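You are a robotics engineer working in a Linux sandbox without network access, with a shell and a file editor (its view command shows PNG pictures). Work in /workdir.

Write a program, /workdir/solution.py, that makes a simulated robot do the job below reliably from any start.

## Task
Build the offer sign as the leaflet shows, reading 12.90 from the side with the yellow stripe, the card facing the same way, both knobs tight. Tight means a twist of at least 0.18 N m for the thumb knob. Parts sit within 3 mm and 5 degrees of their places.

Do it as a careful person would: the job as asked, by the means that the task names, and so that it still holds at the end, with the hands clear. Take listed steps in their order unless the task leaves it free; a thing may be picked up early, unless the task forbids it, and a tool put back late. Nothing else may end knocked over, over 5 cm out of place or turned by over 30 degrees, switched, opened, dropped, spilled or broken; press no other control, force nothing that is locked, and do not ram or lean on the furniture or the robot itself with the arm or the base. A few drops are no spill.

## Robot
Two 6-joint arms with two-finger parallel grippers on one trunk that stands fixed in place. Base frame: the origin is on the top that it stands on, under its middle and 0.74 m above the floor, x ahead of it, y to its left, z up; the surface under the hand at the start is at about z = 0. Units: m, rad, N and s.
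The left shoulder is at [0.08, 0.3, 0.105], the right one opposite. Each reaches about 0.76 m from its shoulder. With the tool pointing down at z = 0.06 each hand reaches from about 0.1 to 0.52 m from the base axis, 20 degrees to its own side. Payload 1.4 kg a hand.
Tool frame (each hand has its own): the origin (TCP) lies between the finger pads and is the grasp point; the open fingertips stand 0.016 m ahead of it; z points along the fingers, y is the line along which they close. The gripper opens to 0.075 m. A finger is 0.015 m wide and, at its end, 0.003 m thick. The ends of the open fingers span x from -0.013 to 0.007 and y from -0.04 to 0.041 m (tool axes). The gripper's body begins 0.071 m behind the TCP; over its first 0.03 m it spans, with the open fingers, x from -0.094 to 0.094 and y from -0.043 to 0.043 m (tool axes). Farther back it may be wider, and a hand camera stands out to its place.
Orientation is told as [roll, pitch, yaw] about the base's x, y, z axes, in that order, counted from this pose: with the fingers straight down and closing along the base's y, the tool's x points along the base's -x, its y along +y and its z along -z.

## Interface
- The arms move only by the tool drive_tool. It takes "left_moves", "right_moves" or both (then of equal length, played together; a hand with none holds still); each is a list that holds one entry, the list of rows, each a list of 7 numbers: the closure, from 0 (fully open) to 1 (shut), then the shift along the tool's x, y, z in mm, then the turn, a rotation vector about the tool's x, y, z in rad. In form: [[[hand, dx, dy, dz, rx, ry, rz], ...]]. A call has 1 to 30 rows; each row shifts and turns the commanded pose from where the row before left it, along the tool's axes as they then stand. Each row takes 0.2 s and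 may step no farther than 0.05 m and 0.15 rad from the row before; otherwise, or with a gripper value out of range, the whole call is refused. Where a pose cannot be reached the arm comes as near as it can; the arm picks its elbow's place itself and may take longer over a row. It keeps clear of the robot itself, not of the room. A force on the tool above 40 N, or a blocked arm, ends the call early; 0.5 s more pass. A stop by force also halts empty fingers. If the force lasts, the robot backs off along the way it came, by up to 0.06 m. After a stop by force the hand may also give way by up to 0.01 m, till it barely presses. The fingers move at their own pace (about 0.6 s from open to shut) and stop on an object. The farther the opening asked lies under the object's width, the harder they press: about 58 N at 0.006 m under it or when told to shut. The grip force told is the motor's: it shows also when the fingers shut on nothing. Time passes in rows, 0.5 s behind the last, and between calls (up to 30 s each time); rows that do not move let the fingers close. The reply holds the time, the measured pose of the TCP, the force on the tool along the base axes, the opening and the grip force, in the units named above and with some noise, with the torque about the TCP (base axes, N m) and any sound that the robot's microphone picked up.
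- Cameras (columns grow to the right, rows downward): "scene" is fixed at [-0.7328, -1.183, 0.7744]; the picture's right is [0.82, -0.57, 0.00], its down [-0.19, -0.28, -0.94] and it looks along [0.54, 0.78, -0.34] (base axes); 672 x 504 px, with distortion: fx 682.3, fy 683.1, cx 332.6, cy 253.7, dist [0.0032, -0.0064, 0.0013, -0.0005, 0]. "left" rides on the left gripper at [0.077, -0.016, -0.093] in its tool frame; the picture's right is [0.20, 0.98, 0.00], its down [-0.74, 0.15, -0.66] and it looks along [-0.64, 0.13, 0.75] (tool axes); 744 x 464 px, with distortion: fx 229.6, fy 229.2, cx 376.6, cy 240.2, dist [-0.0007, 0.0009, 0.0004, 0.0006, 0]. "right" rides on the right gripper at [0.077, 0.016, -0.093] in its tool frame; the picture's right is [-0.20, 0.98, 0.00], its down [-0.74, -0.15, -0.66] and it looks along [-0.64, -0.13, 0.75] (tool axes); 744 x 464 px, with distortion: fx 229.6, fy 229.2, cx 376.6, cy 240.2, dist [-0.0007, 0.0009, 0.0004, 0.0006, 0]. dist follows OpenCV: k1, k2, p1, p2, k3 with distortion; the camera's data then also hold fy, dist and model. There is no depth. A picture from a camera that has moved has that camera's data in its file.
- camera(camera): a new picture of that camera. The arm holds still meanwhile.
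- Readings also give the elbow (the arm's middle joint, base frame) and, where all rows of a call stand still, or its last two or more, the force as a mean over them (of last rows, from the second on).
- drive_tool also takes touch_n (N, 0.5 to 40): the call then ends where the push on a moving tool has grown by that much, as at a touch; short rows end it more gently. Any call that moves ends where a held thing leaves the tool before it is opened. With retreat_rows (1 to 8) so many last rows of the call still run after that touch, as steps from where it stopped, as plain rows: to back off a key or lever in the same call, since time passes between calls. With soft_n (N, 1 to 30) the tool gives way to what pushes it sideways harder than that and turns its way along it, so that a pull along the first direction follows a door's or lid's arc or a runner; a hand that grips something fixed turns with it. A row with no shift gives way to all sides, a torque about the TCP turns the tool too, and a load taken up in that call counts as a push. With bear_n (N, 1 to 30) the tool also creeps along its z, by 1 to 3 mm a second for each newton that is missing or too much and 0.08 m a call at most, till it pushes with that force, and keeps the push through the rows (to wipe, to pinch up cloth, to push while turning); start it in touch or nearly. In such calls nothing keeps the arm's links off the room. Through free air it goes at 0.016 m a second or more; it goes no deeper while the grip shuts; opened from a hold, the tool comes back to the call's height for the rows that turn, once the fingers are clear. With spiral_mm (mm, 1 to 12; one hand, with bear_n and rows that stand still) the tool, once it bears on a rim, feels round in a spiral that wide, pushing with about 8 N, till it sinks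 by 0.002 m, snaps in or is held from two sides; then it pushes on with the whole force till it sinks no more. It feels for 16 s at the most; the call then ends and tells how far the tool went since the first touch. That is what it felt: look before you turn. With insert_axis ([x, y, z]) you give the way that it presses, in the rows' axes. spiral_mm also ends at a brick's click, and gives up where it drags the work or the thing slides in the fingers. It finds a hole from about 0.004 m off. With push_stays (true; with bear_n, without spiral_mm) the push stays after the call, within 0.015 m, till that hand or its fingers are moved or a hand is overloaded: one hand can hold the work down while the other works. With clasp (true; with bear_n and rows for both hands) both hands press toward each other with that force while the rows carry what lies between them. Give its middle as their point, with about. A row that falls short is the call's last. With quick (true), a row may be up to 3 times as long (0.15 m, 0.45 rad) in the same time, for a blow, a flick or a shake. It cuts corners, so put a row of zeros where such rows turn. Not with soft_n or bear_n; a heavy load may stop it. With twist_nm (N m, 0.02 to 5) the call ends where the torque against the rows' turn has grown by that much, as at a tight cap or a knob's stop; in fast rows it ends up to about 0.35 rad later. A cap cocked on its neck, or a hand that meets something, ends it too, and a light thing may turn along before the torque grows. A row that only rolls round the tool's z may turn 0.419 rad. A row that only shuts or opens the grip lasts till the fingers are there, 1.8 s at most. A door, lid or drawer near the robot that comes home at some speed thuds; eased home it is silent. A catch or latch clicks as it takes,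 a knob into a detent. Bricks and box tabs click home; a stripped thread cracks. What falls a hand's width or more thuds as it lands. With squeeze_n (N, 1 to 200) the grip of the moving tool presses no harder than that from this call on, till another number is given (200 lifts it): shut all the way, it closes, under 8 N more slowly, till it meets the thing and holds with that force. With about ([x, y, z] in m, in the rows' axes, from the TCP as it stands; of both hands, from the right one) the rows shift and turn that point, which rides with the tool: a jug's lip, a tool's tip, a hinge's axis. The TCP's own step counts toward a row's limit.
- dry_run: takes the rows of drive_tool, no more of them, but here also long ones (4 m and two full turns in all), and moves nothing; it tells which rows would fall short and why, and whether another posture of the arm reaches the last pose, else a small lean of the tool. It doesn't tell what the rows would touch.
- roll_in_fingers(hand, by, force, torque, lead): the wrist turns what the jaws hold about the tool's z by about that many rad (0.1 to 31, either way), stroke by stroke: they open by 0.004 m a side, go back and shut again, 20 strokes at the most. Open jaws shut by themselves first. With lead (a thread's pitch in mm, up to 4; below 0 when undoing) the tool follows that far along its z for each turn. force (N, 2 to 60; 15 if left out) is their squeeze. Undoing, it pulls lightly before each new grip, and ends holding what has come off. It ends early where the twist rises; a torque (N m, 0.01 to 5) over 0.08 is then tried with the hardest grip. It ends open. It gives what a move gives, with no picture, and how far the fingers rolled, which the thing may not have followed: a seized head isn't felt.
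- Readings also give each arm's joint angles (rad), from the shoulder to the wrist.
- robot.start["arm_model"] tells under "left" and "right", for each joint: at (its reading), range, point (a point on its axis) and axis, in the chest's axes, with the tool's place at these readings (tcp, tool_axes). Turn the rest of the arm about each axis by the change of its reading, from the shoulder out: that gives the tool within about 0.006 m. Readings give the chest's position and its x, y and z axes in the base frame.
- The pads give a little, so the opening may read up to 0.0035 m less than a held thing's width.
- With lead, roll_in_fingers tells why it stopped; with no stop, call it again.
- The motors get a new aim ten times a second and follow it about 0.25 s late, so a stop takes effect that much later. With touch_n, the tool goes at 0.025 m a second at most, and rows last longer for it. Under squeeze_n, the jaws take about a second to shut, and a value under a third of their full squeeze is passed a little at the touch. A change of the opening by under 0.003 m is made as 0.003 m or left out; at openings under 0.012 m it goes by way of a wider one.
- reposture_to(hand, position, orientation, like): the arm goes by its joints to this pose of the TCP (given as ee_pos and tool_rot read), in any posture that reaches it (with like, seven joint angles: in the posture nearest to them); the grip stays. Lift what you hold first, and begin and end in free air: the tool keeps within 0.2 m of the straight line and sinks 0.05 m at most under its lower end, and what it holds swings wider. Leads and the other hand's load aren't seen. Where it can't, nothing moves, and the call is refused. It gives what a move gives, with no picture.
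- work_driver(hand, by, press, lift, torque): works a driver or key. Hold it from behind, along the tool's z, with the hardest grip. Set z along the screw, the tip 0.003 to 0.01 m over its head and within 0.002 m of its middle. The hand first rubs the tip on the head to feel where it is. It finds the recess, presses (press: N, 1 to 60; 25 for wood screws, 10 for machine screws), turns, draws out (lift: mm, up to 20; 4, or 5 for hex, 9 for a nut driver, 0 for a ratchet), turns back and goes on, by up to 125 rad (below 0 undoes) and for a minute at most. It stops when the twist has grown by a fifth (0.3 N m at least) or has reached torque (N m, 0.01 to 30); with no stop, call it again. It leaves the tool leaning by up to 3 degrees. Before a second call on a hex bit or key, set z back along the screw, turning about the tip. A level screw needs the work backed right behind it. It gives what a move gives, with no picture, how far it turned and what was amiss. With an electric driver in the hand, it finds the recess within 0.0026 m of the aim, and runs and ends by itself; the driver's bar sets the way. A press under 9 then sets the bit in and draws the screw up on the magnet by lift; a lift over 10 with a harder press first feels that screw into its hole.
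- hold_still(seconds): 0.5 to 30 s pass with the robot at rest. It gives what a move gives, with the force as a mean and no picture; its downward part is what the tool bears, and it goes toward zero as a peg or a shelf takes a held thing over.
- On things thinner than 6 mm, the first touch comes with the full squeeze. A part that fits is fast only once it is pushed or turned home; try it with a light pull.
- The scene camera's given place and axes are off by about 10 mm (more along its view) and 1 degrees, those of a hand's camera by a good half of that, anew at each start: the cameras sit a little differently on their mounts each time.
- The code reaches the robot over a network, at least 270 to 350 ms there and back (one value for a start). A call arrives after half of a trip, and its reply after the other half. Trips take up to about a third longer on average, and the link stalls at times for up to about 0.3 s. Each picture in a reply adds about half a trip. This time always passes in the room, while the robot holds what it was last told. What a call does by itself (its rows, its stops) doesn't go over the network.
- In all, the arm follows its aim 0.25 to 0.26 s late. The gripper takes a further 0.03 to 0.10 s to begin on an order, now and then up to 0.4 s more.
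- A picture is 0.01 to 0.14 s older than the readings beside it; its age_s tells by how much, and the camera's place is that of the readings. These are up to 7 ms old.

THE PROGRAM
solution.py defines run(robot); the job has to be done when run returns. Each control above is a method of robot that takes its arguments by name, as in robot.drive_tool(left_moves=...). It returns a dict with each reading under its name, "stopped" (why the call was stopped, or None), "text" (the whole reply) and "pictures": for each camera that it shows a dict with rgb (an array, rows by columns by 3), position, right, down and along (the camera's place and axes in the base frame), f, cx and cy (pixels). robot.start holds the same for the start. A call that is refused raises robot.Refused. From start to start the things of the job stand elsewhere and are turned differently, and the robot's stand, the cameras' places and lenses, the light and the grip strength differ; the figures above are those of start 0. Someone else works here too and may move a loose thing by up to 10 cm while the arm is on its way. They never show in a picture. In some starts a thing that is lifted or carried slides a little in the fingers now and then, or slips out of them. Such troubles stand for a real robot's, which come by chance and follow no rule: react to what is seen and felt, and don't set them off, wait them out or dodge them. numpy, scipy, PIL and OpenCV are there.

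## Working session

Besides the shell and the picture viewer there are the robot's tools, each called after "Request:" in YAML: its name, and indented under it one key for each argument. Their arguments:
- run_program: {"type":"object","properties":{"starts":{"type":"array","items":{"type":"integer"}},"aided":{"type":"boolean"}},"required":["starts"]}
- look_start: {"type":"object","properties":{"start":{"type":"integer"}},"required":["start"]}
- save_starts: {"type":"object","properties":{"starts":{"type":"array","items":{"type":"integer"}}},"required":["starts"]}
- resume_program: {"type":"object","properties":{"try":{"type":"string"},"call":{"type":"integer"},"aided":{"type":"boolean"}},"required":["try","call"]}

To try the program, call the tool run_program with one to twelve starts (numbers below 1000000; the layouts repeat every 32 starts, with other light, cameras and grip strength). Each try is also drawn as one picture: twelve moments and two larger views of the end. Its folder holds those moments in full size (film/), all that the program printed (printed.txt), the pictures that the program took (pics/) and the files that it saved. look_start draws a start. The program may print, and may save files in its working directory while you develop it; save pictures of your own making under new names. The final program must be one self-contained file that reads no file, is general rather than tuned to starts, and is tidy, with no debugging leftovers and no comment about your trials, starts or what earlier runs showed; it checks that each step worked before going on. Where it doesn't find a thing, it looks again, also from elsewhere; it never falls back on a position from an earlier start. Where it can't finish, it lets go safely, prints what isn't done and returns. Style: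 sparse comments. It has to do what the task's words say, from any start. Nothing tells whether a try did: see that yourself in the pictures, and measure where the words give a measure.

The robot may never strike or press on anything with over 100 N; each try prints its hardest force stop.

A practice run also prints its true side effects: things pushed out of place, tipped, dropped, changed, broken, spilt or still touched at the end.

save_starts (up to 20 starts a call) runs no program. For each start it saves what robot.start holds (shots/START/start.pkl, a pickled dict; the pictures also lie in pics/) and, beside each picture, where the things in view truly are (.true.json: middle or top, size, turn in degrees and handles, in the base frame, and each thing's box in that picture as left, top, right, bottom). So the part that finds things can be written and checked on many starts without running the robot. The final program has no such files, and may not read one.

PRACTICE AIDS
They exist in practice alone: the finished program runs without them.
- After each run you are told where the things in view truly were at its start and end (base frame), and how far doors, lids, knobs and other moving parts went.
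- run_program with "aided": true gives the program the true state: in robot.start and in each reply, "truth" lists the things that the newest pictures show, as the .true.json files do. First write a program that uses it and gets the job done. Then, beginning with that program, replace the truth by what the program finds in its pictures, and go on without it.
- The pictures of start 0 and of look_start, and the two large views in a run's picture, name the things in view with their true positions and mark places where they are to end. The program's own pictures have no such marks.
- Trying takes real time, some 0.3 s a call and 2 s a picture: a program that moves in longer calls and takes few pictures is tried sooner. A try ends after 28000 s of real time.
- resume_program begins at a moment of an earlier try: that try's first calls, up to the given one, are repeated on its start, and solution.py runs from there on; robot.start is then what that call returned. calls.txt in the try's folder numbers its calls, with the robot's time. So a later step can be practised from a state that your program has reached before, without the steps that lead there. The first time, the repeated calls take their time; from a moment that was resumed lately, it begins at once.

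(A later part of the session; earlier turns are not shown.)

```bash
cd /workdir && python - <<'E'
import sys;sys.path.insert(0,'tools')
from ed import *
rep('m_','''        shares = {thing: self.locate(thing, [picture], thing.scatter(ON_TABLE)) for thing in loose}
''','''        places = {thing: pos(thing.T) for thing in loose}
        shares = {thing: self.locate(thing, [picture], thing.scatter(ON_TABLE)) for thing in loose}
''')
rep('m_','''            if min(shares[thing], default=1) < (0.35 if thing is target else 0.2) and thing not in self.trusted:
                raise Astray(thing)
''','''            gone = min(shares[thing], default=1) < (0.35 if thing is target else 0.2)
            if (gone or norm(pos(thing.T) - places[thing]) > 0.008) and thing not in self.trusted:
                raise Astray(thing)
''')
rep('m_','''        note("both", shares, thing)
        return shares
''','''        if thing.arm and thing.shape.size[0] > 0.1 and min(shares, default=1) < 0.6:
            shares = self.locate(thing, pictures, thing.scatter(IN_HAND, TIP) + thing.lengthwise(0.045))
        note("both", shares, thing)
        return shares

    def check_hold(self, arm):
        """Measure the held thing. If it has slid far, its way has to be planned anew."""
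        thing, pinched = arm.held, apply(inv(arm.held.T), TIP)
        self.look_with_both(arm, thing)
        if norm(apply(thing.T, pinched) - TIP) > 0.02:
            raise Trouble(f"the {thing.name} has slid in the fingers")
''')
sub('m_','    def hand_over','    def watch',open('src/m_handle.py').read().split('    def hand_over')[1].split('    def watch')[0].replace('self.look_with_both(arm, thing)','self.check_hold(arm)').join(['    def hand_over','']))
rep('m_','''            self.look_with_both(arm, thing)
            T = seat.poses()[0]''','''            self.check_hold(arm)
            T = seat.poses()[0]''')
rep('m_','''        self.watch(arm, seat)
        self.look_with_both(arm, thing)
''','''        self.watch(arm, seat)
        self.check_hold(arm)
''',2)
E
grep -n "check_hold\|look_with_both" src/*.py
python - <<'E'
import re,glob,numpy as np
# how far does the belief jump at checks?
for f in sorted(glob.glob('/workdir/runs/03[3457]_*/log.txt')):
    last=None
    for l in open(f):
        m=re.match(r' *(\d+) (\w+) .*? bel \[(.*?)\]',l)
        if not m: continue
        p=np.array(eval('['+m[3]+']'))
        if m[2]=='check' and last and np.linalg.norm((p-last[1])[:2])>5: print(f[14:26],last[0],np.round(p-last[1]),l[:130].strip())
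        last=m[2],p
E
```

```text
src/m_handle.py:105:        self.check_hold(arm)
src/m_handle.py:108:            self.check_hold(arm)
src/m_handle.py:142:    def look_with_both(self, arm, thing):
src/m_handle.py:155:    def check_hold(self, arm):
src/m_handle.py:158:        self.look_with_both(arm, thing)
src/m_handle.py:166:            self.check_hold(arm)
src/m_handle.py:238:        self.check_hold(arm)
src/m_handle.py:246:        shares = self.look_with_both(arm, thing) or [0]
src/m_handle.py:254:        self.check_hold(arm)
src/r_job.py:86:            self.look_with_both(arm, thing)
033_start102 both [ -2.   8. -51.] 277 check [0.8136] tile . bel [-158.0, -138.5, 25.1] tilt [-0.1, 0.5] yaw 138.4 err [-2.4, 0.1, 0.1] -0.6 t0
033_start98/ both [  4.   4. -46.] 133 check [0.9474 0.6296] top rail bel [-200.8, -182.3, 6.0] tilt [-0.0, -0.0] yaw -114.9 err [-0.8, -0.3, 0.0] 0.1 t0
035_start164 plan [3. 4. 0.] 617 check [ 0.9333 -1.    ] top rail bel [-224.4, 232.2, 5.6] tilt [-1.0, 1.0] yaw -104.8 err [1.6, 5.2, -0.4] 0.2 t0
035_start185 both [ -7.   4. -48.] 520 check [0.9167] tile 1 bel [113.3, -94.9, 25.0] tilt [0.2, 0.0] yaw -8.4 err [-0.7, 0.1, 0.0] 0.6 t0
035_start188 both [ -1.  -6. -53.] 393 check [ 0.92 -1.  ] tile 9 bel [420.2, -131.3, 25.1] tilt [0.1, -0.1] yaw 140.1 err [3.2, 0.7, 0.1] 0.1 t0
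035_start190 both [  2.  -6. -47.] 341 check [ 1.     -1.      0.7674] tile 2 bel [-323.9, -25.8, 25.0] tilt [-0.3, 0.4] yaw 112.9 err [-0.0, -0.3, -0.0] -0.1 t0
035_start190 check [0. 5. 0.] 392 check [1.     0.9091] tile 9 bel [389.9, 122.9, 24.7] tilt [-4.1, -3.3] yaw -19.3 err [2.4, 6.9, -0.3] -1.3 t0
035_start190 both [ -5.  -0. -51.] 483 check [0.9057] tile 1 bel [-75.4, -122.1, 25.0] tilt [0.2, -0.1] yaw -16.8 err [-1.1, 0.2, 0.0] 0.2 t0
037_start185 both [  5.   1. -51.] 448 check [0.7647 0.9434 0.8571] tile 1 bel [280.0, 39.8, 25.0] tilt [-0.5, -0.3] yaw 23.2 err [1.0, 0.8, 0.0] 0.2 t0
037_start189 both [ -0.  -8. -49.] 466 check [1.    1.    0.803 0.75 ] tile 1 bel [275.5, 91.7, 25.0] tilt [-0.3, 0.0] yaw -156.5 err [0.5, 0.7, -0.0] -0.5 t0
037_start189 check [  6. -14.   0.] 587 check [0.8673 0.8871] card rail bel [-266.9, 118.2, 10.1] tilt [1.7, -7.0] yaw -9.3
037_start189 both [ -8.   1. -49.] 876 check [0.5434 0.9524] card rail bel [-174.1, 133.4, 10.0] tilt [0.0, 0.0] yaw -92.3 err [-4.1, -46.6, 0.0] -0.3 t0
037_start189 both [ -0.   8. -52.] 1024 check [0.6289 0.95  ] card rail bel [-181.4, 109.9, 10.1] tilt [0.1, -0.2] yaw -102.5 err [-8.4, -38.1, 0.1] -0.5 t0
037_start189 both [ -1.  10. -47.] 1160 check [0.8396 0.967 ] card rail bel [-180.6, 120.4, 10.2] tilt [0.2, -1.7] yaw -101.0 err [-0.6, -1.6, 0.2] 0.0 t0
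037_start190 check [-1.  7.  0.] 417 check [1.   0.83] tile 9 bel [388.7, 124.6, 25.0] tilt [-3.9, -4.1] yaw -17.8 err [1.2, 8.7, -0.0] 0.2 t0
037_start190 both [  1.   5. -53.] 438 check [ 0.9559  0.6987 -1.      0.8485] tile 9 bel [-195.0, -53.2, 25.1] tilt [0.1, -0.6] yaw -14.7 err [0.2, 1.9, 0.1] -0.7
037_start195 both [ -6.  -2. -53.] 525 check [ 1.     -1.      0.9683  0.6129] tile 0 bel [-192.8, 33.5, 25.1] tilt [0.0, 0.1] yaw 37.9 err [0.2, -0.5, 0.1] -0.1 t0
037_start197 both [ -1.   7. -49.] 251 check [0.65] tile . bel [68.0, -82.5, 25.0] tilt [-0.0, -0.8] yaw -146.1 err [-1.0, -1.5, 0.0] -1.1 t0
037_start200 both [-11.   2. -55.] 353 check [0.95] tile 9 bel [467.0, -148.9, 25.0] tilt [-0.5, 0.3] yaw -150.3 err [3.0, 0.1, -0.0] -0.3 t0
```

```bash
cd /workdir/dev; export OMP_NUM_THREADS=1; ls ../runs/032*/rel*.pkl | wc -l; cat > t1.py <<'E'
from rel import *
for n in sys.argv[1:]:
    if n=='200':
        j=restore('/workdir/runs/037_start200/fail.pkl');t=[k for k in j.knobs if k not in j.built][0];print('FALSE 200',j.stance(t,t.T,j.traces(t))[1]);continue
    j=case(n);j.__class__=Builder;T,x=target(j);t=j.focus
    if t.T is None: print(n,t.name,'none');continue
    e=norm(pos(t.T)-pos(T))*1000;S,s=j.stance(t,t.T,j.traces(t))
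    print(n,t.name,'tilt',x['tilt'],'err %.0f -> %.0f share %.2f'%(e,norm(pos(S)-pos(T))*1000,s),len(j.pictures),flush=True)
E
bash par.sh t1.py 200 $(python -c "
from rel import *
print(*[n for n,f in cases()])") | sort -k2,2 | awk '{printf "%s | ", $0} NR%2==0 {print ""}'
```

```text
52
FALSE 200 0.5510638289717885 | 1/288 card rail tilt 0 err 1 -> 1 share 0.84 3 | 
10/319 card rail none | 12/350 card rail none | 
14/289 card rail tilt 90 err 1 -> 1 share 0.69 3 | 2/193 card rail none | 
1/456 knob tilt 180 err 140 -> 68 share 0.30 5 | 1/486 knob tilt 180 err 2 -> 1 share 0.65 7 | 
1/618 knob tilt 180 err 1 -> 2 share 0.70 9 | 10/344 knob tilt 0 err 1 -> 2 share 0.80 4 | 
10/388 knob tilt 0 err 1 -> 1 share 0.72 4 | 12/483 knob tilt 0 err 1 -> 0 share 0.81 4 | 
13/254 knob tilt 90 err 1 -> 1 share 0.79 3 | 13/407 knob tilt 22 err 193 -> 193 share 0.73 7 | 
13/470 knob tilt 180 err 1 -> 1 share 0.84 4 | 14/476 knob tilt 180 err 1 -> 0 share 0.75 4 | 
14/559 knob tilt 180 err 1 -> 1 share 0.86 4 | 14/585 knob tilt 180 err 72 -> 72 share 0.74 5 | 
16/268 knob tilt 90 err 0 -> 0 share 0.91 4 | 17/407 knob none | 
2/248 knob tilt 180 err 1 -> 1 share 0.72 9 | 2/345 knob tilt 180 err 3 -> 3 share 0.77 5 | 
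2/367 knob tilt 180 err 2 -> 2 share 0.80 4 | 2/431 knob tilt 170 err 5 -> 5 share 0.79 5 | 
3/171 knob tilt 4 err 107 -> 107 share 0.77 4 | 8/189 knob tilt 180 err 2 -> 3 share 0.56 7 | 
8/214 knob tilt 180 err 2 -> 5 share 0.74 4 | 10/227 post none | 
12/246 post none | 13/273 post tilt 94 err 161 -> 88 share 0.30 7 | 
13/359 post none | 14/438 post none | 
15/246 post none | 16/233 post none | 
17/299 post none | 5/351 post none | 
1/175 tile rail tilt 180 err 1 -> 1 share 0.91 4 | 12/416 tile . tilt 90 err 1 -> 1 share 0.85 13 | 
13/234 tile 0 none | 14/161 tile 2 tilt 90 err 8 -> 3 share 0.94 3 | 
14/189 tile 2 tilt 90 err 1 -> 1 share 0.92 3 | 15/283 tile rail tilt 90 err 1 -> 2 share 0.79 5 | 
15/431 tile 2 none | 15/475 tile 1 tilt 0 err 278 -> 279 share 0.74 6 | 
15/525 tile 1 tilt 0 err 278 -> 276 share 0.90 7 | 16/375 tile rail tilt 0 err 0 -> 1 share 0.93 4 | 
17/165 tile rail tilt 0 err 1 -> 6 share 0.67 4 | 17/444 tile 2 tilt 90 err 0 -> 1 share 0.93 4 | 
5/149 tile 0 tilt 90 err 1 -> 1 share 0.86 4 | 5/170 tile 1 tilt 90 err 0 -> 0 share 0.92 4 | 
5/527 tile rail none | 16/500 top rail none | 
5/384 top rail tilt 90 err 1 -> 1 share 0.80 4 | 
```

```bash
cd /workdir/dev; export OMP_NUM_THREADS=1; cat > t1.py <<'E'
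from rel import *
out=[]
sol.note=lambda w,v,t: out.append((w,v))
for n in sys.argv[1:]:
    j=restore(f'/workdir/runs/{n}/s0.pkl')
    for name,shape in (('knob',KNOB),('tile 2',TILES['2']),('post',POST),('top rail',TOP_RAIL),('card rail',CARD_RAIL)):
        t=j.add(name,shape);c=apply(j.base.T,RNG.uniform([-.3,-.1,0],[.3,.2,0]));out.clear()
        ps=j.pictures;j.pictures=j.nearest_views(frame(c),ps,8)
        j.rummage(t,c,.17,9);print('F',name.replace(' ','_'),'%.2f %.2f'%tuple(out[-1][1]),flush=True);j.pictures=ps
E
time bash par.sh t1.py $(ls ../runs | grep 037_ | head -10) | sort | awk '{printf "%s | ", $0} NR%5==0 {print ""}'
```

```text
F card_rail 0.05 0.29 | F card_rail 0.05 0.35 | F card_rail 0.07 0.41 | F card_rail 0.08 0.33 | F card_rail 0.11 0.39 | 
F card_rail 0.11 0.50 | F card_rail 0.13 0.39 | F card_rail 0.14 0.44 | F card_rail 0.20 0.52 | F card_rail 0.22 0.55 | 
F knob 0.05 0.66 | F knob 0.07 0.57 | F knob 0.09 0.58 | F knob 0.12 0.48 | F knob 0.14 0.74 | 
F knob 0.15 0.49 | F knob 0.23 0.39 | F knob 0.27 0.44 | F knob 0.34 0.32 | F knob 0.37 0.34 | 
F post 0.15 0.26 | F post 0.16 0.43 | F post 0.18 0.56 | F post 0.19 0.34 | F post 0.20 0.34 | 
F post 0.27 0.39 | F post 0.28 0.44 | F post 0.30 0.30 | F post 0.32 0.55 | F post 0.37 0.52 | 
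F tile_2 0.07 0.46 | F tile_2 0.07 0.47 | F tile_2 0.08 0.41 | F tile_2 0.08 0.48 | F tile_2 0.08 0.54 | 
F tile_2 0.09 0.43 | F tile_2 0.10 0.39 | F tile_2 0.10 0.44 | F tile_2 0.10 0.48 | F tile_2 0.12 0.36 | 
F top_rail 0.06 0.54 | F top_rail 0.10 0.51 | F top_rail 0.12 0.38 | F top_rail 0.12 0.42 | F top_rail 0.14 0.17 | 
F top_rail 0.18 0.52 | F top_rail 0.20 0.38 | F top_rail 0.20 0.59 | F top_rail 0.22 0.27 | F top_rail 0.22 0.51 | 
real	3m51.329s
user	7m36.996s
sys	0m0.726s
```

```bash
cd /workdir/dev; export OMP_NUM_THREADS=1; cat > t1.py <<'E'
from off import *
run='037_start200'
j=restore(f'/workdir/runs/{run}/fail.pkl');t=[k for k in j.knobs if k not in j.built][0];F=t.T;t.T=None
j.drive.allows=lambda *a:True
qs=[(a.q.copy(),a.way.copy()) for a in j.arms]
names=pic_names(run);allp={c:load_pic(j,run,n) for c,n in names.items() if c>866}
for a,(q,w) in zip(j.arms,qs): a.q=q;a.way=w
j.pictures=[p for c,p in allp.items() if c<900]
P=np.array([.2506,.0214,.014])
for k in range(2): j.rummage(t,P+[-.02,.03,0],.17,0);print(t.T[2,:3],pos(t.T));T=t.T;t.T=None
j.put(t,T,FALLEN)
ims=[lines(p,[(KNOB,T)],6,pos(T),50) for p in j.nearest_views(T,j.pictures,5)]+[lines(p,[(KNOB,F)],6,pos(F),50) for p in j.nearest_views(F,list(allp.values()),5)]
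sheet([(255*(im/255)**.55).astype(np.uint8) for im in ims],5)
for room in (TIGHTEST,GRAZING):
    j.least_room=room
    print([np.isfinite(j.fetch_costs(a,t)).sum() for a in j.arms]);p=j.plan(t,knob_seats(j.base,.1));print(p and (p.cost,p.arm.name,type(p.seat)),j.best_stroke(t) is not None)
E
python t1.py
```

```text
rummage [0.254 0.022 0.014] [np.float64(0.12432281905498363), np.float64(0.7286821706912195)]
[0. 1. 0.] [0.254  0.022  0.0138]
rummage [0.253 0.021 0.014] [np.float64(0.11312108774397996), np.float64(0.736434108517875)]
[0. 1. 0.] [0.2528 0.0214 0.0138]
[np.int64(35), np.int64(10)]
(np.float64(1.3577267171980731), 'left', <class 'sol.Seat'>) False
[np.int64(64), np.int64(16)]
(np.float64(1.3577267171980731), 'left', <class 'sol.Seat'>) False
```

View /workdir/view/a.png

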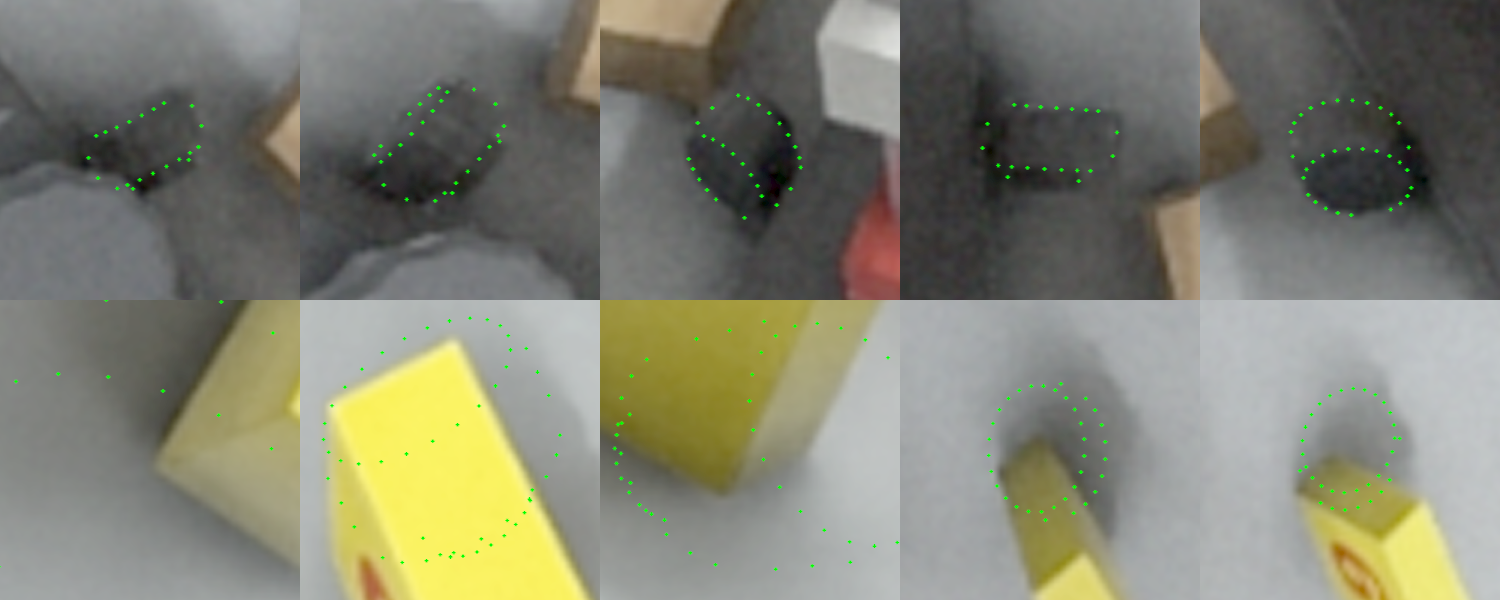

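```bash
cd /workdir && python - <<'E'
import sys;sys.path.insert(0,'tools')
from ed import *
rep('j1','''            return self.vacant(apply(T, grid(np.linspace(-0.4, 0.4, 9), [0], [0]) * shape.size)).all()
''','''            spine = apply(T, grid(np.linspace(-0.4, 0.4, 9), [0], [0]) * shape.size)
            return self.vacant(spine).all() and self.room_for(shape, T) > -0.005
''')
rep('j1','''    def first_looks(self):''','''    def room_for(self, shape, poses):
        return gaps_to_boxes(apply(poses, shape.rim), 0, self.boxes()).min(-1)

    def first_looks(self):''')
sub('j3','    def rummage','    def examine','''    def rummage(self, thing, centre, radius):
        """The likeliest pose of a thing that may lie on others or lean on them, with its score and its edges' share."""
        shape, traces, hits = thing.shape, self.traces(thing), []
        poses = strewn(shape, centre, radius)
        scores = [trace_score(shape, traces.values(), 0.006, part) for part in np.array_split(poses, len(poses) // 1000)]
        poses = poses[np.argsort(-np.concatenate(scores))[:3000]]
        poses = poses[self.room_for(shape, poses) > -0.008]
        while len(poses) and len(hits) < 14:
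            close = norm(pos(poses) - pos(poses[0])) < 0.02 + shape.size.max() / 8
            T, score = self.trace(shape, poses[close][:30], traces)
            hits.append((T, score * ramp(self.room_for(shape, T), -0.009, -0.003)))
            poses = poses[~close]
        T, score = max(hits, key=lambda hit: (hit[1] + 0.1) * self.support(thing, hit[0], self.pictures, FALLEN))
        T, share = self.stance(thing, T, traces)
        note("rummage %s" % np.round(pos(T), 3), [score, share], None)
        thing.T = None
        return T, score, share

''')
rep('j3','''                        self.rummage(thing, centre, *((radius, least) if radius < 0.5 else (0.17, 0.25)))
''','''                        hunches[thing].append(self.rummage(thing, centre, radius if radius < 0.5 else 0.17))
                        self.follow_hunch(thing, hunches[thing], 0.19 if radius < 0.5 else 0.06)
''')
rep('j3','''        self.pictures = []
        try:''','''        self.pictures, hunches = [], {thing: [] for thing in things}
        try:''')
rep('j3','''    def find_again(self''','''    def follow_hunch(self, thing, hunches, least):
        T, score, share = max(hunches, key=lambda hunch: (hunch[1] + 0.17) * hunch[2])
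        if score * share > least:
            self.tumbled.add(thing)
            self.put(thing, T, FALLEN)

    def find_again(self''')
E
cat > dev/r_res.py <<'E'
def run(robot):
    robot,job=resume('/workdir/runs/037_start200/fail.pkl',robot,Builder);robot.n=866
    for a in job.arms: job.drive.anchor(a,a.q)
    t=[k for k in job.knobs if k not in job.built][0];arm=job.arms[1];arm.closure=1
    job.put(t,frame(TIP*.8,DOWN),IN_HAND,arm);arm.held=t;job.lost=[t];job.tumbled=set()
    try: job.install(t,knob_seats(job.base,.1));print('DONE')
    except Exception as e: print('FAILED',repr(e));say(traceback.format_exc());dump(job,'fail.pkl')
    job.clear_hands()
E
python tools/build.py dev/common.py dev/r_res.py; grep -n "pkl" dev/r_knob2.py dev/r_guard.py | head
```

```text
dev/r_knob2.py:18:    robot,job=resume('/workdir/runs/021_start1/end.pkl',robot,Handler);d=job.drive;job.pictures=[]
dev/r_guard.py:3:    j=restore('/workdir/runs/035_start189/s3.pkl',robot)
dev/r_guard.py:16:    pickle.dump(out,open('guard.pkl','wb'))
```

Request:
resume_program:
  try: "037_start200"
  call: 866
  aided: true

```text
start 200: the program ran to its end; ended at 2830 s after 318 calls; force stops 0; side effects: none; picture: runs/038_start200/film.png
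truly, at the start (base frame, m): tile rail middle [0.272, 0.263, 0.007], turned -93.0 degrees; card rail middle [0.347, 0.169, 0.01], turned -85.0 degrees; top rail middle [0.438, 0.156, 0.006], turned 107.0 degrees; sign post middle [0.311, -0.062, 0.091], turned -84.0 degrees; sign post middle [0.317, -0.122, 0.091], turned -84.0 degrees; offer card middle [0.358, -0.087, 0.043], turned -84.0 degrees; figure one tile middle [0.268, -0.344, 0.025], turned -1.0 degrees; figure two tile middle [0.169, -0.421, 0.025], turned -117.0 degrees; decimal point tile middle [0.43, -0.155, 0.025], turned -135.0 degrees; figure nine tile middle [0.25, -0.282, 0.025], turned -3.0 degrees; figure zero tile middle [0.376, -0.275, 0.025], turned 56.0 degrees; thumb knob middle [0.126, 0.114, 0.01], turned 169.0 degrees; thumb knob middle [0.207, 0.196, 0.01], turned -17.0 degrees; offer sign leaflet middle [0.578, -0.256, 0.133], turned -90.0 degrees; figure three tile middle [0.265, -0.4, 0.025], turned -86.0 degrees; figure six tile middle [0.185, -0.33, 0.025], turned -92.0 degrees
truly, at the end (base frame, m): tile rail middle [0.2, -0.05, 0.047], turned 90.0 degrees; card rail middle [0.2, -0.05, 0.104], turned -90.0 degrees; top rail middle [0.201, -0.05, 0.168], turned 90.0 degrees; sign post middle [0.2, 0.05, 0.099], turned -2.0 degrees; sign post middle [0.2, -0.15, 0.099], turned -92.0 degrees; offer card middle [0.2, -0.05, 0.136], turned -90.0 degrees; figure one tile middle [0.201, 0.015, 0.073], turned -90.0 degrees; figure two tile middle [0.2, -0.019, 0.073], turned -91.0 degrees; decimal point tile middle [0.2, -0.045, 0.073], turned -91.0 degrees; figure nine tile middle [0.2, -0.071, 0.073], turned -91.0 degrees; figure zero tile middle [0.2, -0.111, 0.073],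 turned -91.0 degrees; thumb knob middle [0.2, -0.15, 0.184], turned -123.0 degrees; thumb knob middle [0.2, 0.05, 0.184], turned -127.0 degrees; figure three tile middle [0.265, -0.4, 0.025], turned -86.0 degrees; figure six tile middle [0.185, -0.33, 0.025], turned -92.0 degrees; lane divider middle [0.22, -0.699, 0.026], turned -92.0 degrees
DONE
```

```bash
cd /workdir; grep -v "ODD\|twist\| turn " runs/038_start200/log.txt | cut -c1-170 | head -60; for s in 194 195 197; do grep trouble runs/037_start$s/log.txt | cut -c1-170; done; cd dev; sed -i "s#runs/0\[23\]\*#runs/'+sys.argv[1]+'*#" a5.py; python a5.py 037
```

```text
 886 guess 0.2628
 901 guess 0.3404
 901 rummage [0.251 0.022 0.016] [0.1277 0.7204]
 929 guess 0.2524
 929 rummage [ 0.183 -0.312  0.014] [0.1902 0.5491]
 961 guess 0.2244
 961 rummage [0.251 0.023 0.014] [0.1324 0.6226]
 973 found None knob bel [-72.0, 62.8, 14.3] tilt [-979.7, 199.7] yaw -101.5 err [0.0, 0.8, 0.3] -0.5 t90
 973 plan [1.3152 1.     1.     0.    ] knob bel [-72.0, 62.8, 14.3] tilt [-979.7, 199.7] yaw -101.5 err [0.0, 0.8, 0.3] -0.5 t90
 979 check [0.7451 0.9643] knob bel [-71.9, 62.8, 14.5] tilt [-980.5, 196.0] yaw -101.3 err [0.1, 0.8, 0.5] -0.3 t90
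 981 check [0.7143 1.    ] knob bel [-71.9, 62.8, 14.3] tilt [-980.9, 194.0] yaw -101.2 err [0.1, 0.8, 0.3] -0.2 t90
 983 at None knob bel [-71.8, 62.8, 14.3] tilt [-981.2, 192.1] yaw -101.1 err [0.2, 0.8, 0.3] -0.1 t90
 986 residual [-0.0008  0.0006 -0.0006]
 986 residual [-0.0008  0.0006 -0.0006]
 987 gap 0.0259
 989 lifted None knob bel [-73.1, 61.7, 35.2] tilt [-981.7, 190.3] yaw -101.0 err [-0.1, 0.7, 1.2] -2.0 t89 hand [3.8, -0.1, 18.4]
 992 watch 2.5702
 996 both [0.8846 0.6508] knob bel [104.4, 2.8, 227.7] tilt [-14.8, 11.9] yaw 89.8 err [2.4, 0.8, 1.7] 17.8 t1 hand [4.3, 0.6, 18.0]
 999 both [0.5439 0.7059] knob bel [100.9, -1.1, 200.4] tilt [40.4, 14.1] yaw 89.6 err [2.9, 1.9, 1.4] 17.6 t1 hand [4.3, -0.2, 17.7]
1003 both [0.4211 0.7941] knob bel [99.9, -0.7, 200.2] tilt [23.9, 14.4] yaw 89.8 err [2.9, 2.3, 2.2] 17.8 t2 hand [5.1, -0.5, 17.3]
1011 both [0.4828 0.6825] knob bel [99.2, 1.0, 199.7] tilt [8.1, 1.5] yaw 90.2 err [2.2, 3.0, 1.7] 18.2 t4 hand [4.6, -1.5, 17.4]
1015 both [0.5179 0.6377] knob bel [99.8, -0.0, 200.4] tilt [14.8, 10.0] yaw 90.0 err [2.8, 2.0, 1.4] 17.0 t4 hand [4.4, -0.4, 17.5]
1016 down 0.000 0.0022 knob bel [101.8, -0.5, 191.2] tilt [-9.1, 0.7] yaw 90.0 err [2.8, 0.5, 1.2] 16.0 t1 hand [4.1, 0.9, 18.1]
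1020 both [0.6    0.6034] knob bel [100.0, -0.1, 190.0] tilt [2.4, 1.6] yaw 90.1 err [-0.0, -0.1, -0.0] 16.1 t0
1020 stroke right [-4.4    -6.4    -0.3894] knob bel [100.0, -0.1, 190.0] tilt [2.4, 1.6] yaw 90.1 err [-0.0, -0.1, -0.0] 16.1 t0
1028 check [] knob bel [100.2, -0.2, 190.3] tilt [-2.0, 0.4] yaw -162.1 err [0.2, -0.2, 0.3] 33.9 t0
1030 check [] knob bel [100.2, -0.2, 190.3] tilt [-2.0, 0.4] yaw -162.1 err [0.2, -0.2, 0.3] 33.9 t0
1037 idle 0.06
1181 turned None knob bel [100.9, 0.1, 185.1] tilt [-10.0, -8.4] yaw -162.5 err [0.9, 0.1, 1.1] -39.5 t0
 312 trouble: the tile . does not go in None tile . bel [-2.3, -2.7, 77.9] tilt [-2.0, 12.4] yaw 0.3 err [0.7, 3.3, -1.1] -0.7 t0 hand [1.6, 0.7, 3.4]
 885 trouble: out of the left arm's reach None knob bel [98.1, 0.8, 193.5] tilt [6.2, -10.7] yaw -60.1 err [-1.9, 1.8, -0.5] 0.9 t1 hand [1.8, 2.4, 14.5]
 498 trouble: the hand does not get to the tile 0 None tile 0 bel [306.0, -92.7, 24.8] tilt [-3.6, 2.8] yaw 60.0 err [1.0, -0.7, -0.2] -0.0 t0
 708 trouble: the knob is not where it was None knob bel [-212.5, 95.9, 9.7] tilt [-1.8, 1.3] yaw 126.4
 490 trouble: the tile 1 does not go in None tile 1 bel [-61.9, 3.0, 80.4] tilt [11.5, -4.6] yaw -0.0 err [-0.9, -2.0, 1.4] 1.0 t1 hand [20.3, -1.3, 22.2]
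-2.1 037_start193 [-1.5 -2.  -2.5 -2.5 -0.5] [0.0, 1.0] 0 [0.25, -0.05, 0.018] -90.0
-2.1 037_start218 [-1.5 -2.  -2.5 -2.5 -1.5] [-1.0, -1.0] 0 [0.25, -0.15, 0.018] -90.0
-1.6 037_start190 [-1.6 -1.1 -1.4 -2.3 -0.4] [-0.7, -0.7] 0 [0.354, -0.212, 0.018] -45.0
-1.4 037_start200 [-0.5 -1.  -1.5 -2.5  0.5] [0.0, -1.0] 1 [0.2, -0.05, 0.018] -90.0
-1.1 037_start188 [-0.5 -1.  -1.5 -1.5 -1.5] [0.0, 0.0] 0 [0.25, -0.05, 0.018] -90.0
-1.1 037_start185 [-0.5 -1.  -1.5 -1.5  0.5] [0.0, 0.0] 0 [0.25, 0.15, 0.018] -90.0
-0.6 037_start189 [-0.5  0.  -0.5 -1.5  0.5] [0.0, 0.0] 0 [0.2, 0.05, 0.018] -90.0
-0.4 037_start192 [ 0.5 -0.  -0.5 -1.5  0.5] [0.0, 0.0] 0 [0.25, 0.35, 0.018] -90.0
-0.1 037_start194 [ 0.5 -0.  -0.5 -0.5  0.5] [0.0, -1.0] 0 [0.25, 0.35, 0.018] -90.0
-0.1 037_start195 [ 0.5 -0.  -0.5 -0.5 -1.5] [0.0, 0.0] 1 [0.25, -0.05, 0.018] -90.0
1.6 037_start197 [1.5 2.  1.5 1.5 1.5] [0.0, 0.0] 0 [0.25, 0.1, 0.018] -90.0
```

```bash
cd /workdir/dev; cat ../src/j2_read.py | sed -n 55,108p; cat > a7.py <<'E'
from off import *
rows=[]
for d in sorted(glob.glob('/workdir/runs/'+sys.argv[1]+'*')):
    if not os.path.exists(d+'/s5.pkl'): continue
    o=[]
    for f in ('s4','s5'):
        j=Upk(open(d+f'/{f}.pkl','rb')).load()
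        tb=[t for t in j.truth if t['name']=='sign base'][0];B=inv(tpose(tb))
        tx={MARK[t['name'].split()[1]]:pos(B@tpose(t)) for t in j.truth if tname(t['name'])=='tile'}
        x=np.array([tx[m][0]-TILE_PLACES[m] for m in PRICE])*1000
        b=np.array([pos(inv(j.base.T)@[t for t in j.tiles if t.name[-1]==m][0].T)[0]-TILE_PLACES[m] for m in PRICE])*1000
        o.append((x,b))
    rows.append((o[0][0][1:4].mean(),d[14:],np.round(o[0][0],1),np.round(o[0][1],1),'diff %.1f'%(o[0][1]-o[0][0])[1:4].mean(),'later %.1f'%(o[1][0]-o[0][0])[1:4].mean()))
for r in sorted(rows,key=lambda r:r[0]): print('%.1f'%r[0],*r[1:])
E
python a7.py '03[57]'; grep -h "tile 0" ../runs/037_start{193,218,190}/log.txt | grep "down\|wigg" | cut -c1-150
```

```text
        turns = rot(2, np.arange(0, 4, 1 if tile.shape is TILES["."] else 2) * QUARTER)
        return tile.T @ frame(R=turns if upright else np.concatenate([turns, turns @ rot(1, np.pi)]))

    def doubts(self, tile, poses):
        reach, boxes = (5 if tile.shape is TILES["."] else 12), self.boxes([tile])
        return np.array([sum(misfits(picture, T, reach, boxes) for picture in self.pictures) for T in poses])

    def look_at_fronts(self, poses, used):
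        """Take a picture of as many of these tiles' fronts as can be; False if none can be shown."""
        points, fronts = apply(poses, -0.007 * EY), -poses[:, :3, 1]

        def merit(shown, rays, q):
            area = (unit(rays) * fronts).sum(-1) * (0.23 / np.maximum(norm(rays), 0.15)) ** 2
            fresh = np.prod([ramp(norm(q - other), 0.1, 0.6) for other in used], 0)
            return fresh * (shown * ramp(area, 0.12, 0.6)).sum(1)

        used.append(self.best_view(points + 0.003 * fronts, merit))
        return used[-1] is not None

    def read_tiles(self):
        """Give each tile its mark and turn it the right way round, with closer looks where needed."""
        tiles, used = [tile for tile in self.tiles if tile.T is not None], []
        while True:
            poses = [self.facings(tile) for tile in tiles]
            doubts = [self.doubts(tile, ways) + 4 * ((tile.shape is TILES["."]) != (np.array([*MARKS]) == "."))
                      for tile, ways in zip(tiles, poses)]
            costs = np.array([doubt.min(0) for doubt in doubts])
            pairs, sure, unread = list(zip(*linear_sum_assignment(costs))), {}, []
            for i, k in pairs:
                rival = costs + 1e3 * np.outer(np.arange(len(tiles)) == i, np.arange(len(MARKS)) == k)
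                lead = rival[linear_sum_assignment(rival)].sum() - costs[linear_sum_assignment(costs)].sum()
                sure[MARKS[k]] = min(lead, np.diff(np.sort(doubts[i][:, k]))[0])
                if min(sure[MARKS[k]], -costs[i, k]) < 3:
                    unread += list(poses[i][doubts[i].min(1) < 2.5])
            done = all(min(sure[MARKS[k]], -costs[i, k]) >= 3 for i, k in pairs if MARKS[k] in PRICE)
            note("read " + " ".join("%s:%.1f" % x for x in sure.items()), len(unread), None)
            if done or not unread or len(used) >= 10 or not self.look_at_fronts(np.array(unread), used):
                break
        if min(sure.get(mark, 0) for mark in PRICE) < 1.5:
            raise Failure("the tiles can't all be read")
        for i, k in pairs:
            tiles[i].name, tiles[i].shape = "tile " + MARKS[k], TILES[MARKS[k]]
            self.settle_on(tiles[i], poses[i][doubts[i][:, k].argmin()], self.pictures)

    def read_again(self, tile):
        """Turn a tile that has been moved the right way round; False if its print can't be seen."""
        used, k = [], MARKS.index(tile.name[-1])
        while True:
            poses = self.facings(tile, upright=False)
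            doubts = self.doubts(tile, poses)[:, k] * (0.88 + 0.12 * poses[:, 2, 2]) - 1.5 * poses[:, 2, 2]
            sure = doubts.min() < -3 and np.diff(np.sort(doubts))[0] > 2
            if sure or len(used) >= 4 or not self.look_at_fronts(poses[doubts <= max(doubts.min(), 2.5)], used):
                tile.T = poses[doubts.argmin()]
                return sure
-2.7 035_start186 [-1.5 -2.  -2.5 -3.5 -3.5] [-2.5 -1.7 -1.7  2.9 -2.5] diff 2.5 later 0.3
-2.3 035_start182 [-1.5 -2.  -2.5 -2.5 -0.5] [-2.2 -2.  -1.9 -2.4 -1.1] diff 0.2 later 0.3
-2.3 037_start193 [-1.5 -2.  -2.5 -2.5 -0.5] [-1.4 -0.5 -2.4 -1.2 -0.4] diff 1.0 later 0.0
-2.3 037_start218 [-1.5 -2.  -2.5 -2.5 -1.5] [-1.8 -0.4 -1.1 -0.9 -1.1] diff 1.5 later 0.0
-2.3 035_start164 [-1.5 -2.  -2.5 -2.5 -3.5] [-1.7 -0.7 -0.9 -2.2 -2.9] diff 1.1 later 0.0
-1.9 037_start190 [-1.6 -1.1 -2.2 -2.3 -0.4] [-2.  -2.6 -2.9 -1.2 -1.3] diff -0.4 later 0.2
-1.7 037_start200 [-1.5 -1.  -1.5 -2.5  0.5] [-1.1 -2.6 -2.3  0.6  1.2] diff 0.2 later 0.0
-1.7 035_start187 [-0.5 -1.  -1.5 -2.5 -1.5] [-0.8 -0.5 -2.3 -1.9 -1.3] diff 0.1 later 0.3
-1.7 035_start167 [-0.5 -1.  -1.5 -2.5 -2.5] [-1.6 -0.  -1.2 -1.1 -2.2] diff 0.9 later 0.0
-1.3 035_start188 [-0.5 -1.  -1.5 -1.5 -1.5] [ 0.2 -0.2 -1.6  1.  -0.6] diff 1.1 later 0.0
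-1.3 037_start188 [-0.5 -1.  -1.5 -1.5 -2.5] [ 0.4 -0.5  0.  -0.  -1.4] diff 1.2 later 0.0
-1.3 037_start189 [-0.5 -1.  -1.5 -1.5  0.5] [-0.5 -0.7 -1.8 -1.1  0.6] diff 0.1 later 0.7
-0.7 037_start192 [ 0.5 -0.  -0.5 -1.5  0.5] [-0.7 -1.2 -1.7 -3.1  0.3] diff -1.4 later 0.0
-0.7 037_start195 [ 0.5 -0.  -0.5 -1.5 -1.5] [ 0.1 -0.3 -0.5 -1.7 -0.6] diff -0.2 later 0.3
-0.7 035_start184 [ 0.5  0.  -0.5 -1.5 -0.5] [ 0.1  1.2  0.7 -2.1 -0.2] diff 0.6 later 0.0
-0.7 037_start185 [ 0.5  0.  -0.5 -1.5  0.5] [0.1 0.  0.2 4.4 0.9] diff 2.2 later -0.7
-0.7 035_start183 [ 0.5 -0.  -0.5 -1.5 -0.5] [-0.1 -0.6 -1.1 -1.1 -0.7] diff -0.3 later 0.0
-0.4 035_start190 [-0.1  0.3 -0.7 -0.9 -1.1] [-0.  -0.3  0.8  1.3 -0.4] diff 1.0 later 0.2
-0.3 037_start194 [ 0.5 -0.  -0.5 -0.5  0.5] [-1.3  0.8  0.1 -0.1  0.9] diff 0.6 later 0.0
0.3 035_start191 [-0.5  1.   0.5 -0.5  0.5] [-0.2  0.3  0.6  0.6  0.5] diff 0.2 later 0.0
1.7 037_start197 [1.5 2.  1.5 1.5 1.5] [1.2 1.2 0.6 0.5 1.8] diff -0.9 later 0.0
 519 down 0.010 0.0009 tile 0 bel [67.7, 0.6, 83.8] tilt [-4.1, -0.6] yaw 0.1 err [0.7, -0.4, 0.8] 0.1 t1 hand [-8.7, 0.1, 31.4]
 523 down 0.010 0.003 tile 0 bel [59.3, 1.1, 85.9] tilt [4.5, -5.6] yaw 0.2 err [0.3, -0.9, 0.9] 0.2 t1 hand [-8.3, -0.4, 31.5]
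 524 down 0.000 0.0013 tile 0 bel [59.9, -0.4, 74.2] tilt [5.5, -1.9] yaw 0.2 err [-0.1, -1.4, 1.2] 0.2 t1 hand [-7.9, -0.9, 31.8]
 525 down 0.000 0.0011 tile 0 bel [61.2, 0.5, 74.0] tilt [1.5, -4.4] yaw 0.3 err [1.2, -0.5, 1.0] 0.3 t1 hand [-9.2, -0.0, 31.7]
 512 down 0.010 0.0003 tile 0 bel [66.5, -0.2, 82.8] tilt [5.9, -9.3] yaw 0.1 err [1.5, 0.8, 0.8] 0.1 t1 hand [-4.8, 0.5, 32.5]
 513 down 0.010 -0.0003 tile 0 bel [59.0, -1.0, 82.3] tilt [7.5, -2.7] yaw 0.1 err [1.0, -0.0, 0.3] 0.1 t1 hand [-4.3, -0.3, 32.0]
 514 down 0.000 0.0014 tile 0 bel [59.3, -0.5, 74.0] tilt [4.6, -3.0] yaw -0.0 err [1.3, 0.5, 1.0] -0.0 t1 hand [-4.5, 0.2, 32.7]
 515 down 0.000 0.0014 tile 0 bel [60.5, -0.5, 73.9] tilt [11.5, -15.2] yaw -0.1 err [1.5, 0.5, -0.1] -0.1 t2 hand [-4.8, 0.3, 31.7]
 574 down 0.010 -0.0006 tile 0 bel [66.5, 1.2, 82.2] tilt [5.0, -5.8] yaw -0.0 err [0.7, 0.5, -0.8] -0.0 t1 hand [14.1, -0.5, 12.2]
 577 down 0.010 -0.0001 tile 0 bel [59.7, -0.4, 82.8] tilt [2.8, -0.4] yaw 0.0 err [1.0, 0.3, -0.2] 0.0 t0 hand [14.6, -0.4, 12.5]
 578 down 0.000 -0.0003 tile 0 bel [59.5, 0.3, 72.5] tilt [1.4, -1.0] yaw -0.0 err [0.8, 1.0, -0.5] -0.0 t0 hand [14.4, -1.0, 12.4]
 579 down 0.000 -0.0002 tile 0 bel [61.3, -0.4, 72.7] tilt [-3.7, 0.5] yaw 0.0 err [1.2, 0.3, -0.3] 0.0 t0 hand [14.8, -0.3, 12.3]
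```

```bash
cd /workdir; python - <<'E'
import re,glob,numpy as np,collections
D=collections.defaultdict(list)
for f in sorted(glob.glob('/workdir/runs/03[3457]_*/log.txt')):
    seen={}
    for l in open(f):
        m=re.match(r' *(\d+) down 0.010 .*?(tile .) bel \[(.*?)\] tilt \[(.*?)\].* err \[(.*?)\]',l)
        if m: seen[m[2]]=[eval('['+m[3]+']')[0],eval('['+m[4]+']')[0],*eval('['+m[5]+']')]
    for k,v in seen.items(): D[k].append(v)
for k,v in D.items(): print(k,len(v),np.round(np.mean(v,0),2),np.round(np.std(v,0),2))
E
ls start0/pics pics | head -20; python -c "
import json;d=json.load(open('start0/pics/000_scene.json'));print({k:v for k,v in d.items() if k not in('position','right','down','along')})" | cut -c1-600
```

```text
tile . 46 [-3.55  1.39  0.18  0.52  1.  ] [0.99 3.78 0.47 0.72 0.64]
tile 2 44 [-29.89   0.7    0.16   0.3    0.95] [0.73 3.23 0.51 0.64 0.7 ]
tile 9 43 [23.58  1.16  0.28  0.33  0.77] [0.83 3.13 0.68 0.71 0.59]
tile 1 43 [-61.85  -0.57  -0.33   0.14   0.64] [0.93 4.26 0.74 0.73 0.64]
tile 0 42 [5.948e+01 9.600e-01 4.500e-01 4.000e-02 5.200e-01] [0.66 3.44 0.67 0.48 0.74]
pics:

start0/pics:
000_left.json
000_left.png
000_right.json
000_right.png
000_scene.json
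000_scene.png
{'f': 682.3, 'cx': 332.6, 'cy': 253.7, 'fy': 683.1, 'dist': [0.0032, -0.0064, 0.0013, -0.0005, 0], 'model': 'radial', 'age_s': 0.104}
```

View /workdir/start0/pics/000_left.png

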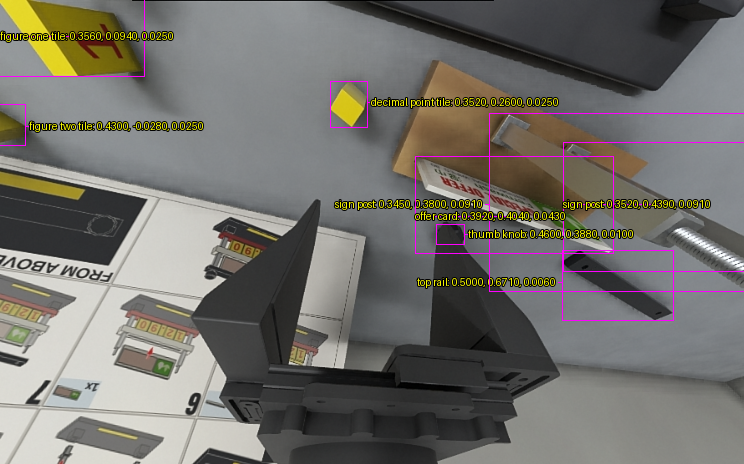

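```bash
cd /workdir && ls && wc -l src/*.py && cat src/n_seats.py
```

```text
bak
data
dev
pics
runs
shots
solution.py
src
start0
tools
view
   133 src/a_geom.py
   197 src/b_arm.py
   176 src/c_shapes.py
   100 src/d_picture.py
   110 src/e_belief.py
   176 src/f_track.py
   264 src/g_sight.py
   213 src/h_plan.py
   159 src/i_drive.py
   222 src/j1_survey.py
   108 src/j2_read.py
   159 src/j3_seek.py
   273 src/k_grasp.py
   258 src/m_handle.py
    52 src/n_seats.py
    83 src/p_knobs.py
    60 src/q_rake.py
   225 src/r_job.py
    11 src/z_run.py
  2979 total
# ---------------------------------------------------------------- where the parts go

TILE_PLACES = dict(zip(PRICE, np.array([-63.5, -30, -3.5, 23.5, 60.5]) * MM))
FEET = {POST: 0.014, TILE_RAIL: 0.04, CARD_RAIL: 0.094, CARD: 0.105, TOP_RAIL: 0.162, KNOB: 0.179}
FEET.update(dict.fromkeys(TILES.values(), 0.048))
SHOULDER, STUD_TOP, KNOB_HOME = 0.162, 0.184, 0.184


def place(shape, x=0, yaw=0):
    """A part's place in the frame of the base."""
    return frame((x, 0, FEET[shape] + (shape.size[2] - BASE.size[2]) / 2), rot(2, yaw))


def rises(*heights):
    return np.outer(heights, EZ)


def post_seats(base, x):
    return [Seat(base, place(POST, x, yaw), rises(0.03, 0.015, 0)) for yaw in np.arange(4) * QUARTER]


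def rail_seats(base, shape, drops):
    heights = np.r_[STUD_TOP + np.array([0.007, -0.007]), SHOULDER - np.arange(0.007, 0.2, 0.025)]
    heights -= FEET[shape]
    return [Seat(base, place(shape, 0, yaw), rises(*heights[heights > drop + 0.004], drop), 25 * drop)
            for yaw in (0, np.pi) for drop in drops]


def tile_seats(rail, mark):
    """A tile comes in clear of its inner neighbour, from above or from a side, and closes up to it.

    The outer ones push the row together till they drop into the groove, and then slide back to its ends.
    """
    shape, x = TILES[mark], TILE_PLACES[mark]
    clear, push = 0.007 * np.sign(x) * (mark != "."), -0.001 * np.sign(x) * (mark in "10")
    local = inv(place(TILE_RAIL)) @ place(shape, x)
    end = [(clear, 0, 0.01), (push, 0, 0.01), (push, 0, 0)] + [(-1.5 * push, 0, 0)] * (mark in "10")
    return [Seat(rail, local, [(clear, 0, 0.056), *end]),
            *(Seat(rail, local, [(clear, y, 0.014), (clear, y / 2, 0.014), *end], 0.7) for y in (-0.034, 0.034))]


def card_seats(rail):
    return [Seat(rail, inv(place(CARD_RAIL)) @ place(CARD), rises(0.014, 0))]


def knob_seats(base, x):
    return [Seat(base, place(KNOB, x, yaw), rises(0.012, 0)) for yaw in np.arange(12) * np.pi / 6]


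def holder_seats(holder, shape):
    return [Seat(holder, frame(spot, rot(2, yaw)), rises(0.03, 0.015, 0)) for spot in IN_HOLDER.get(shape, ())
            for yaw in np.arange(0, 4, 1 if shape is POST else 2) * QUARTER]
```

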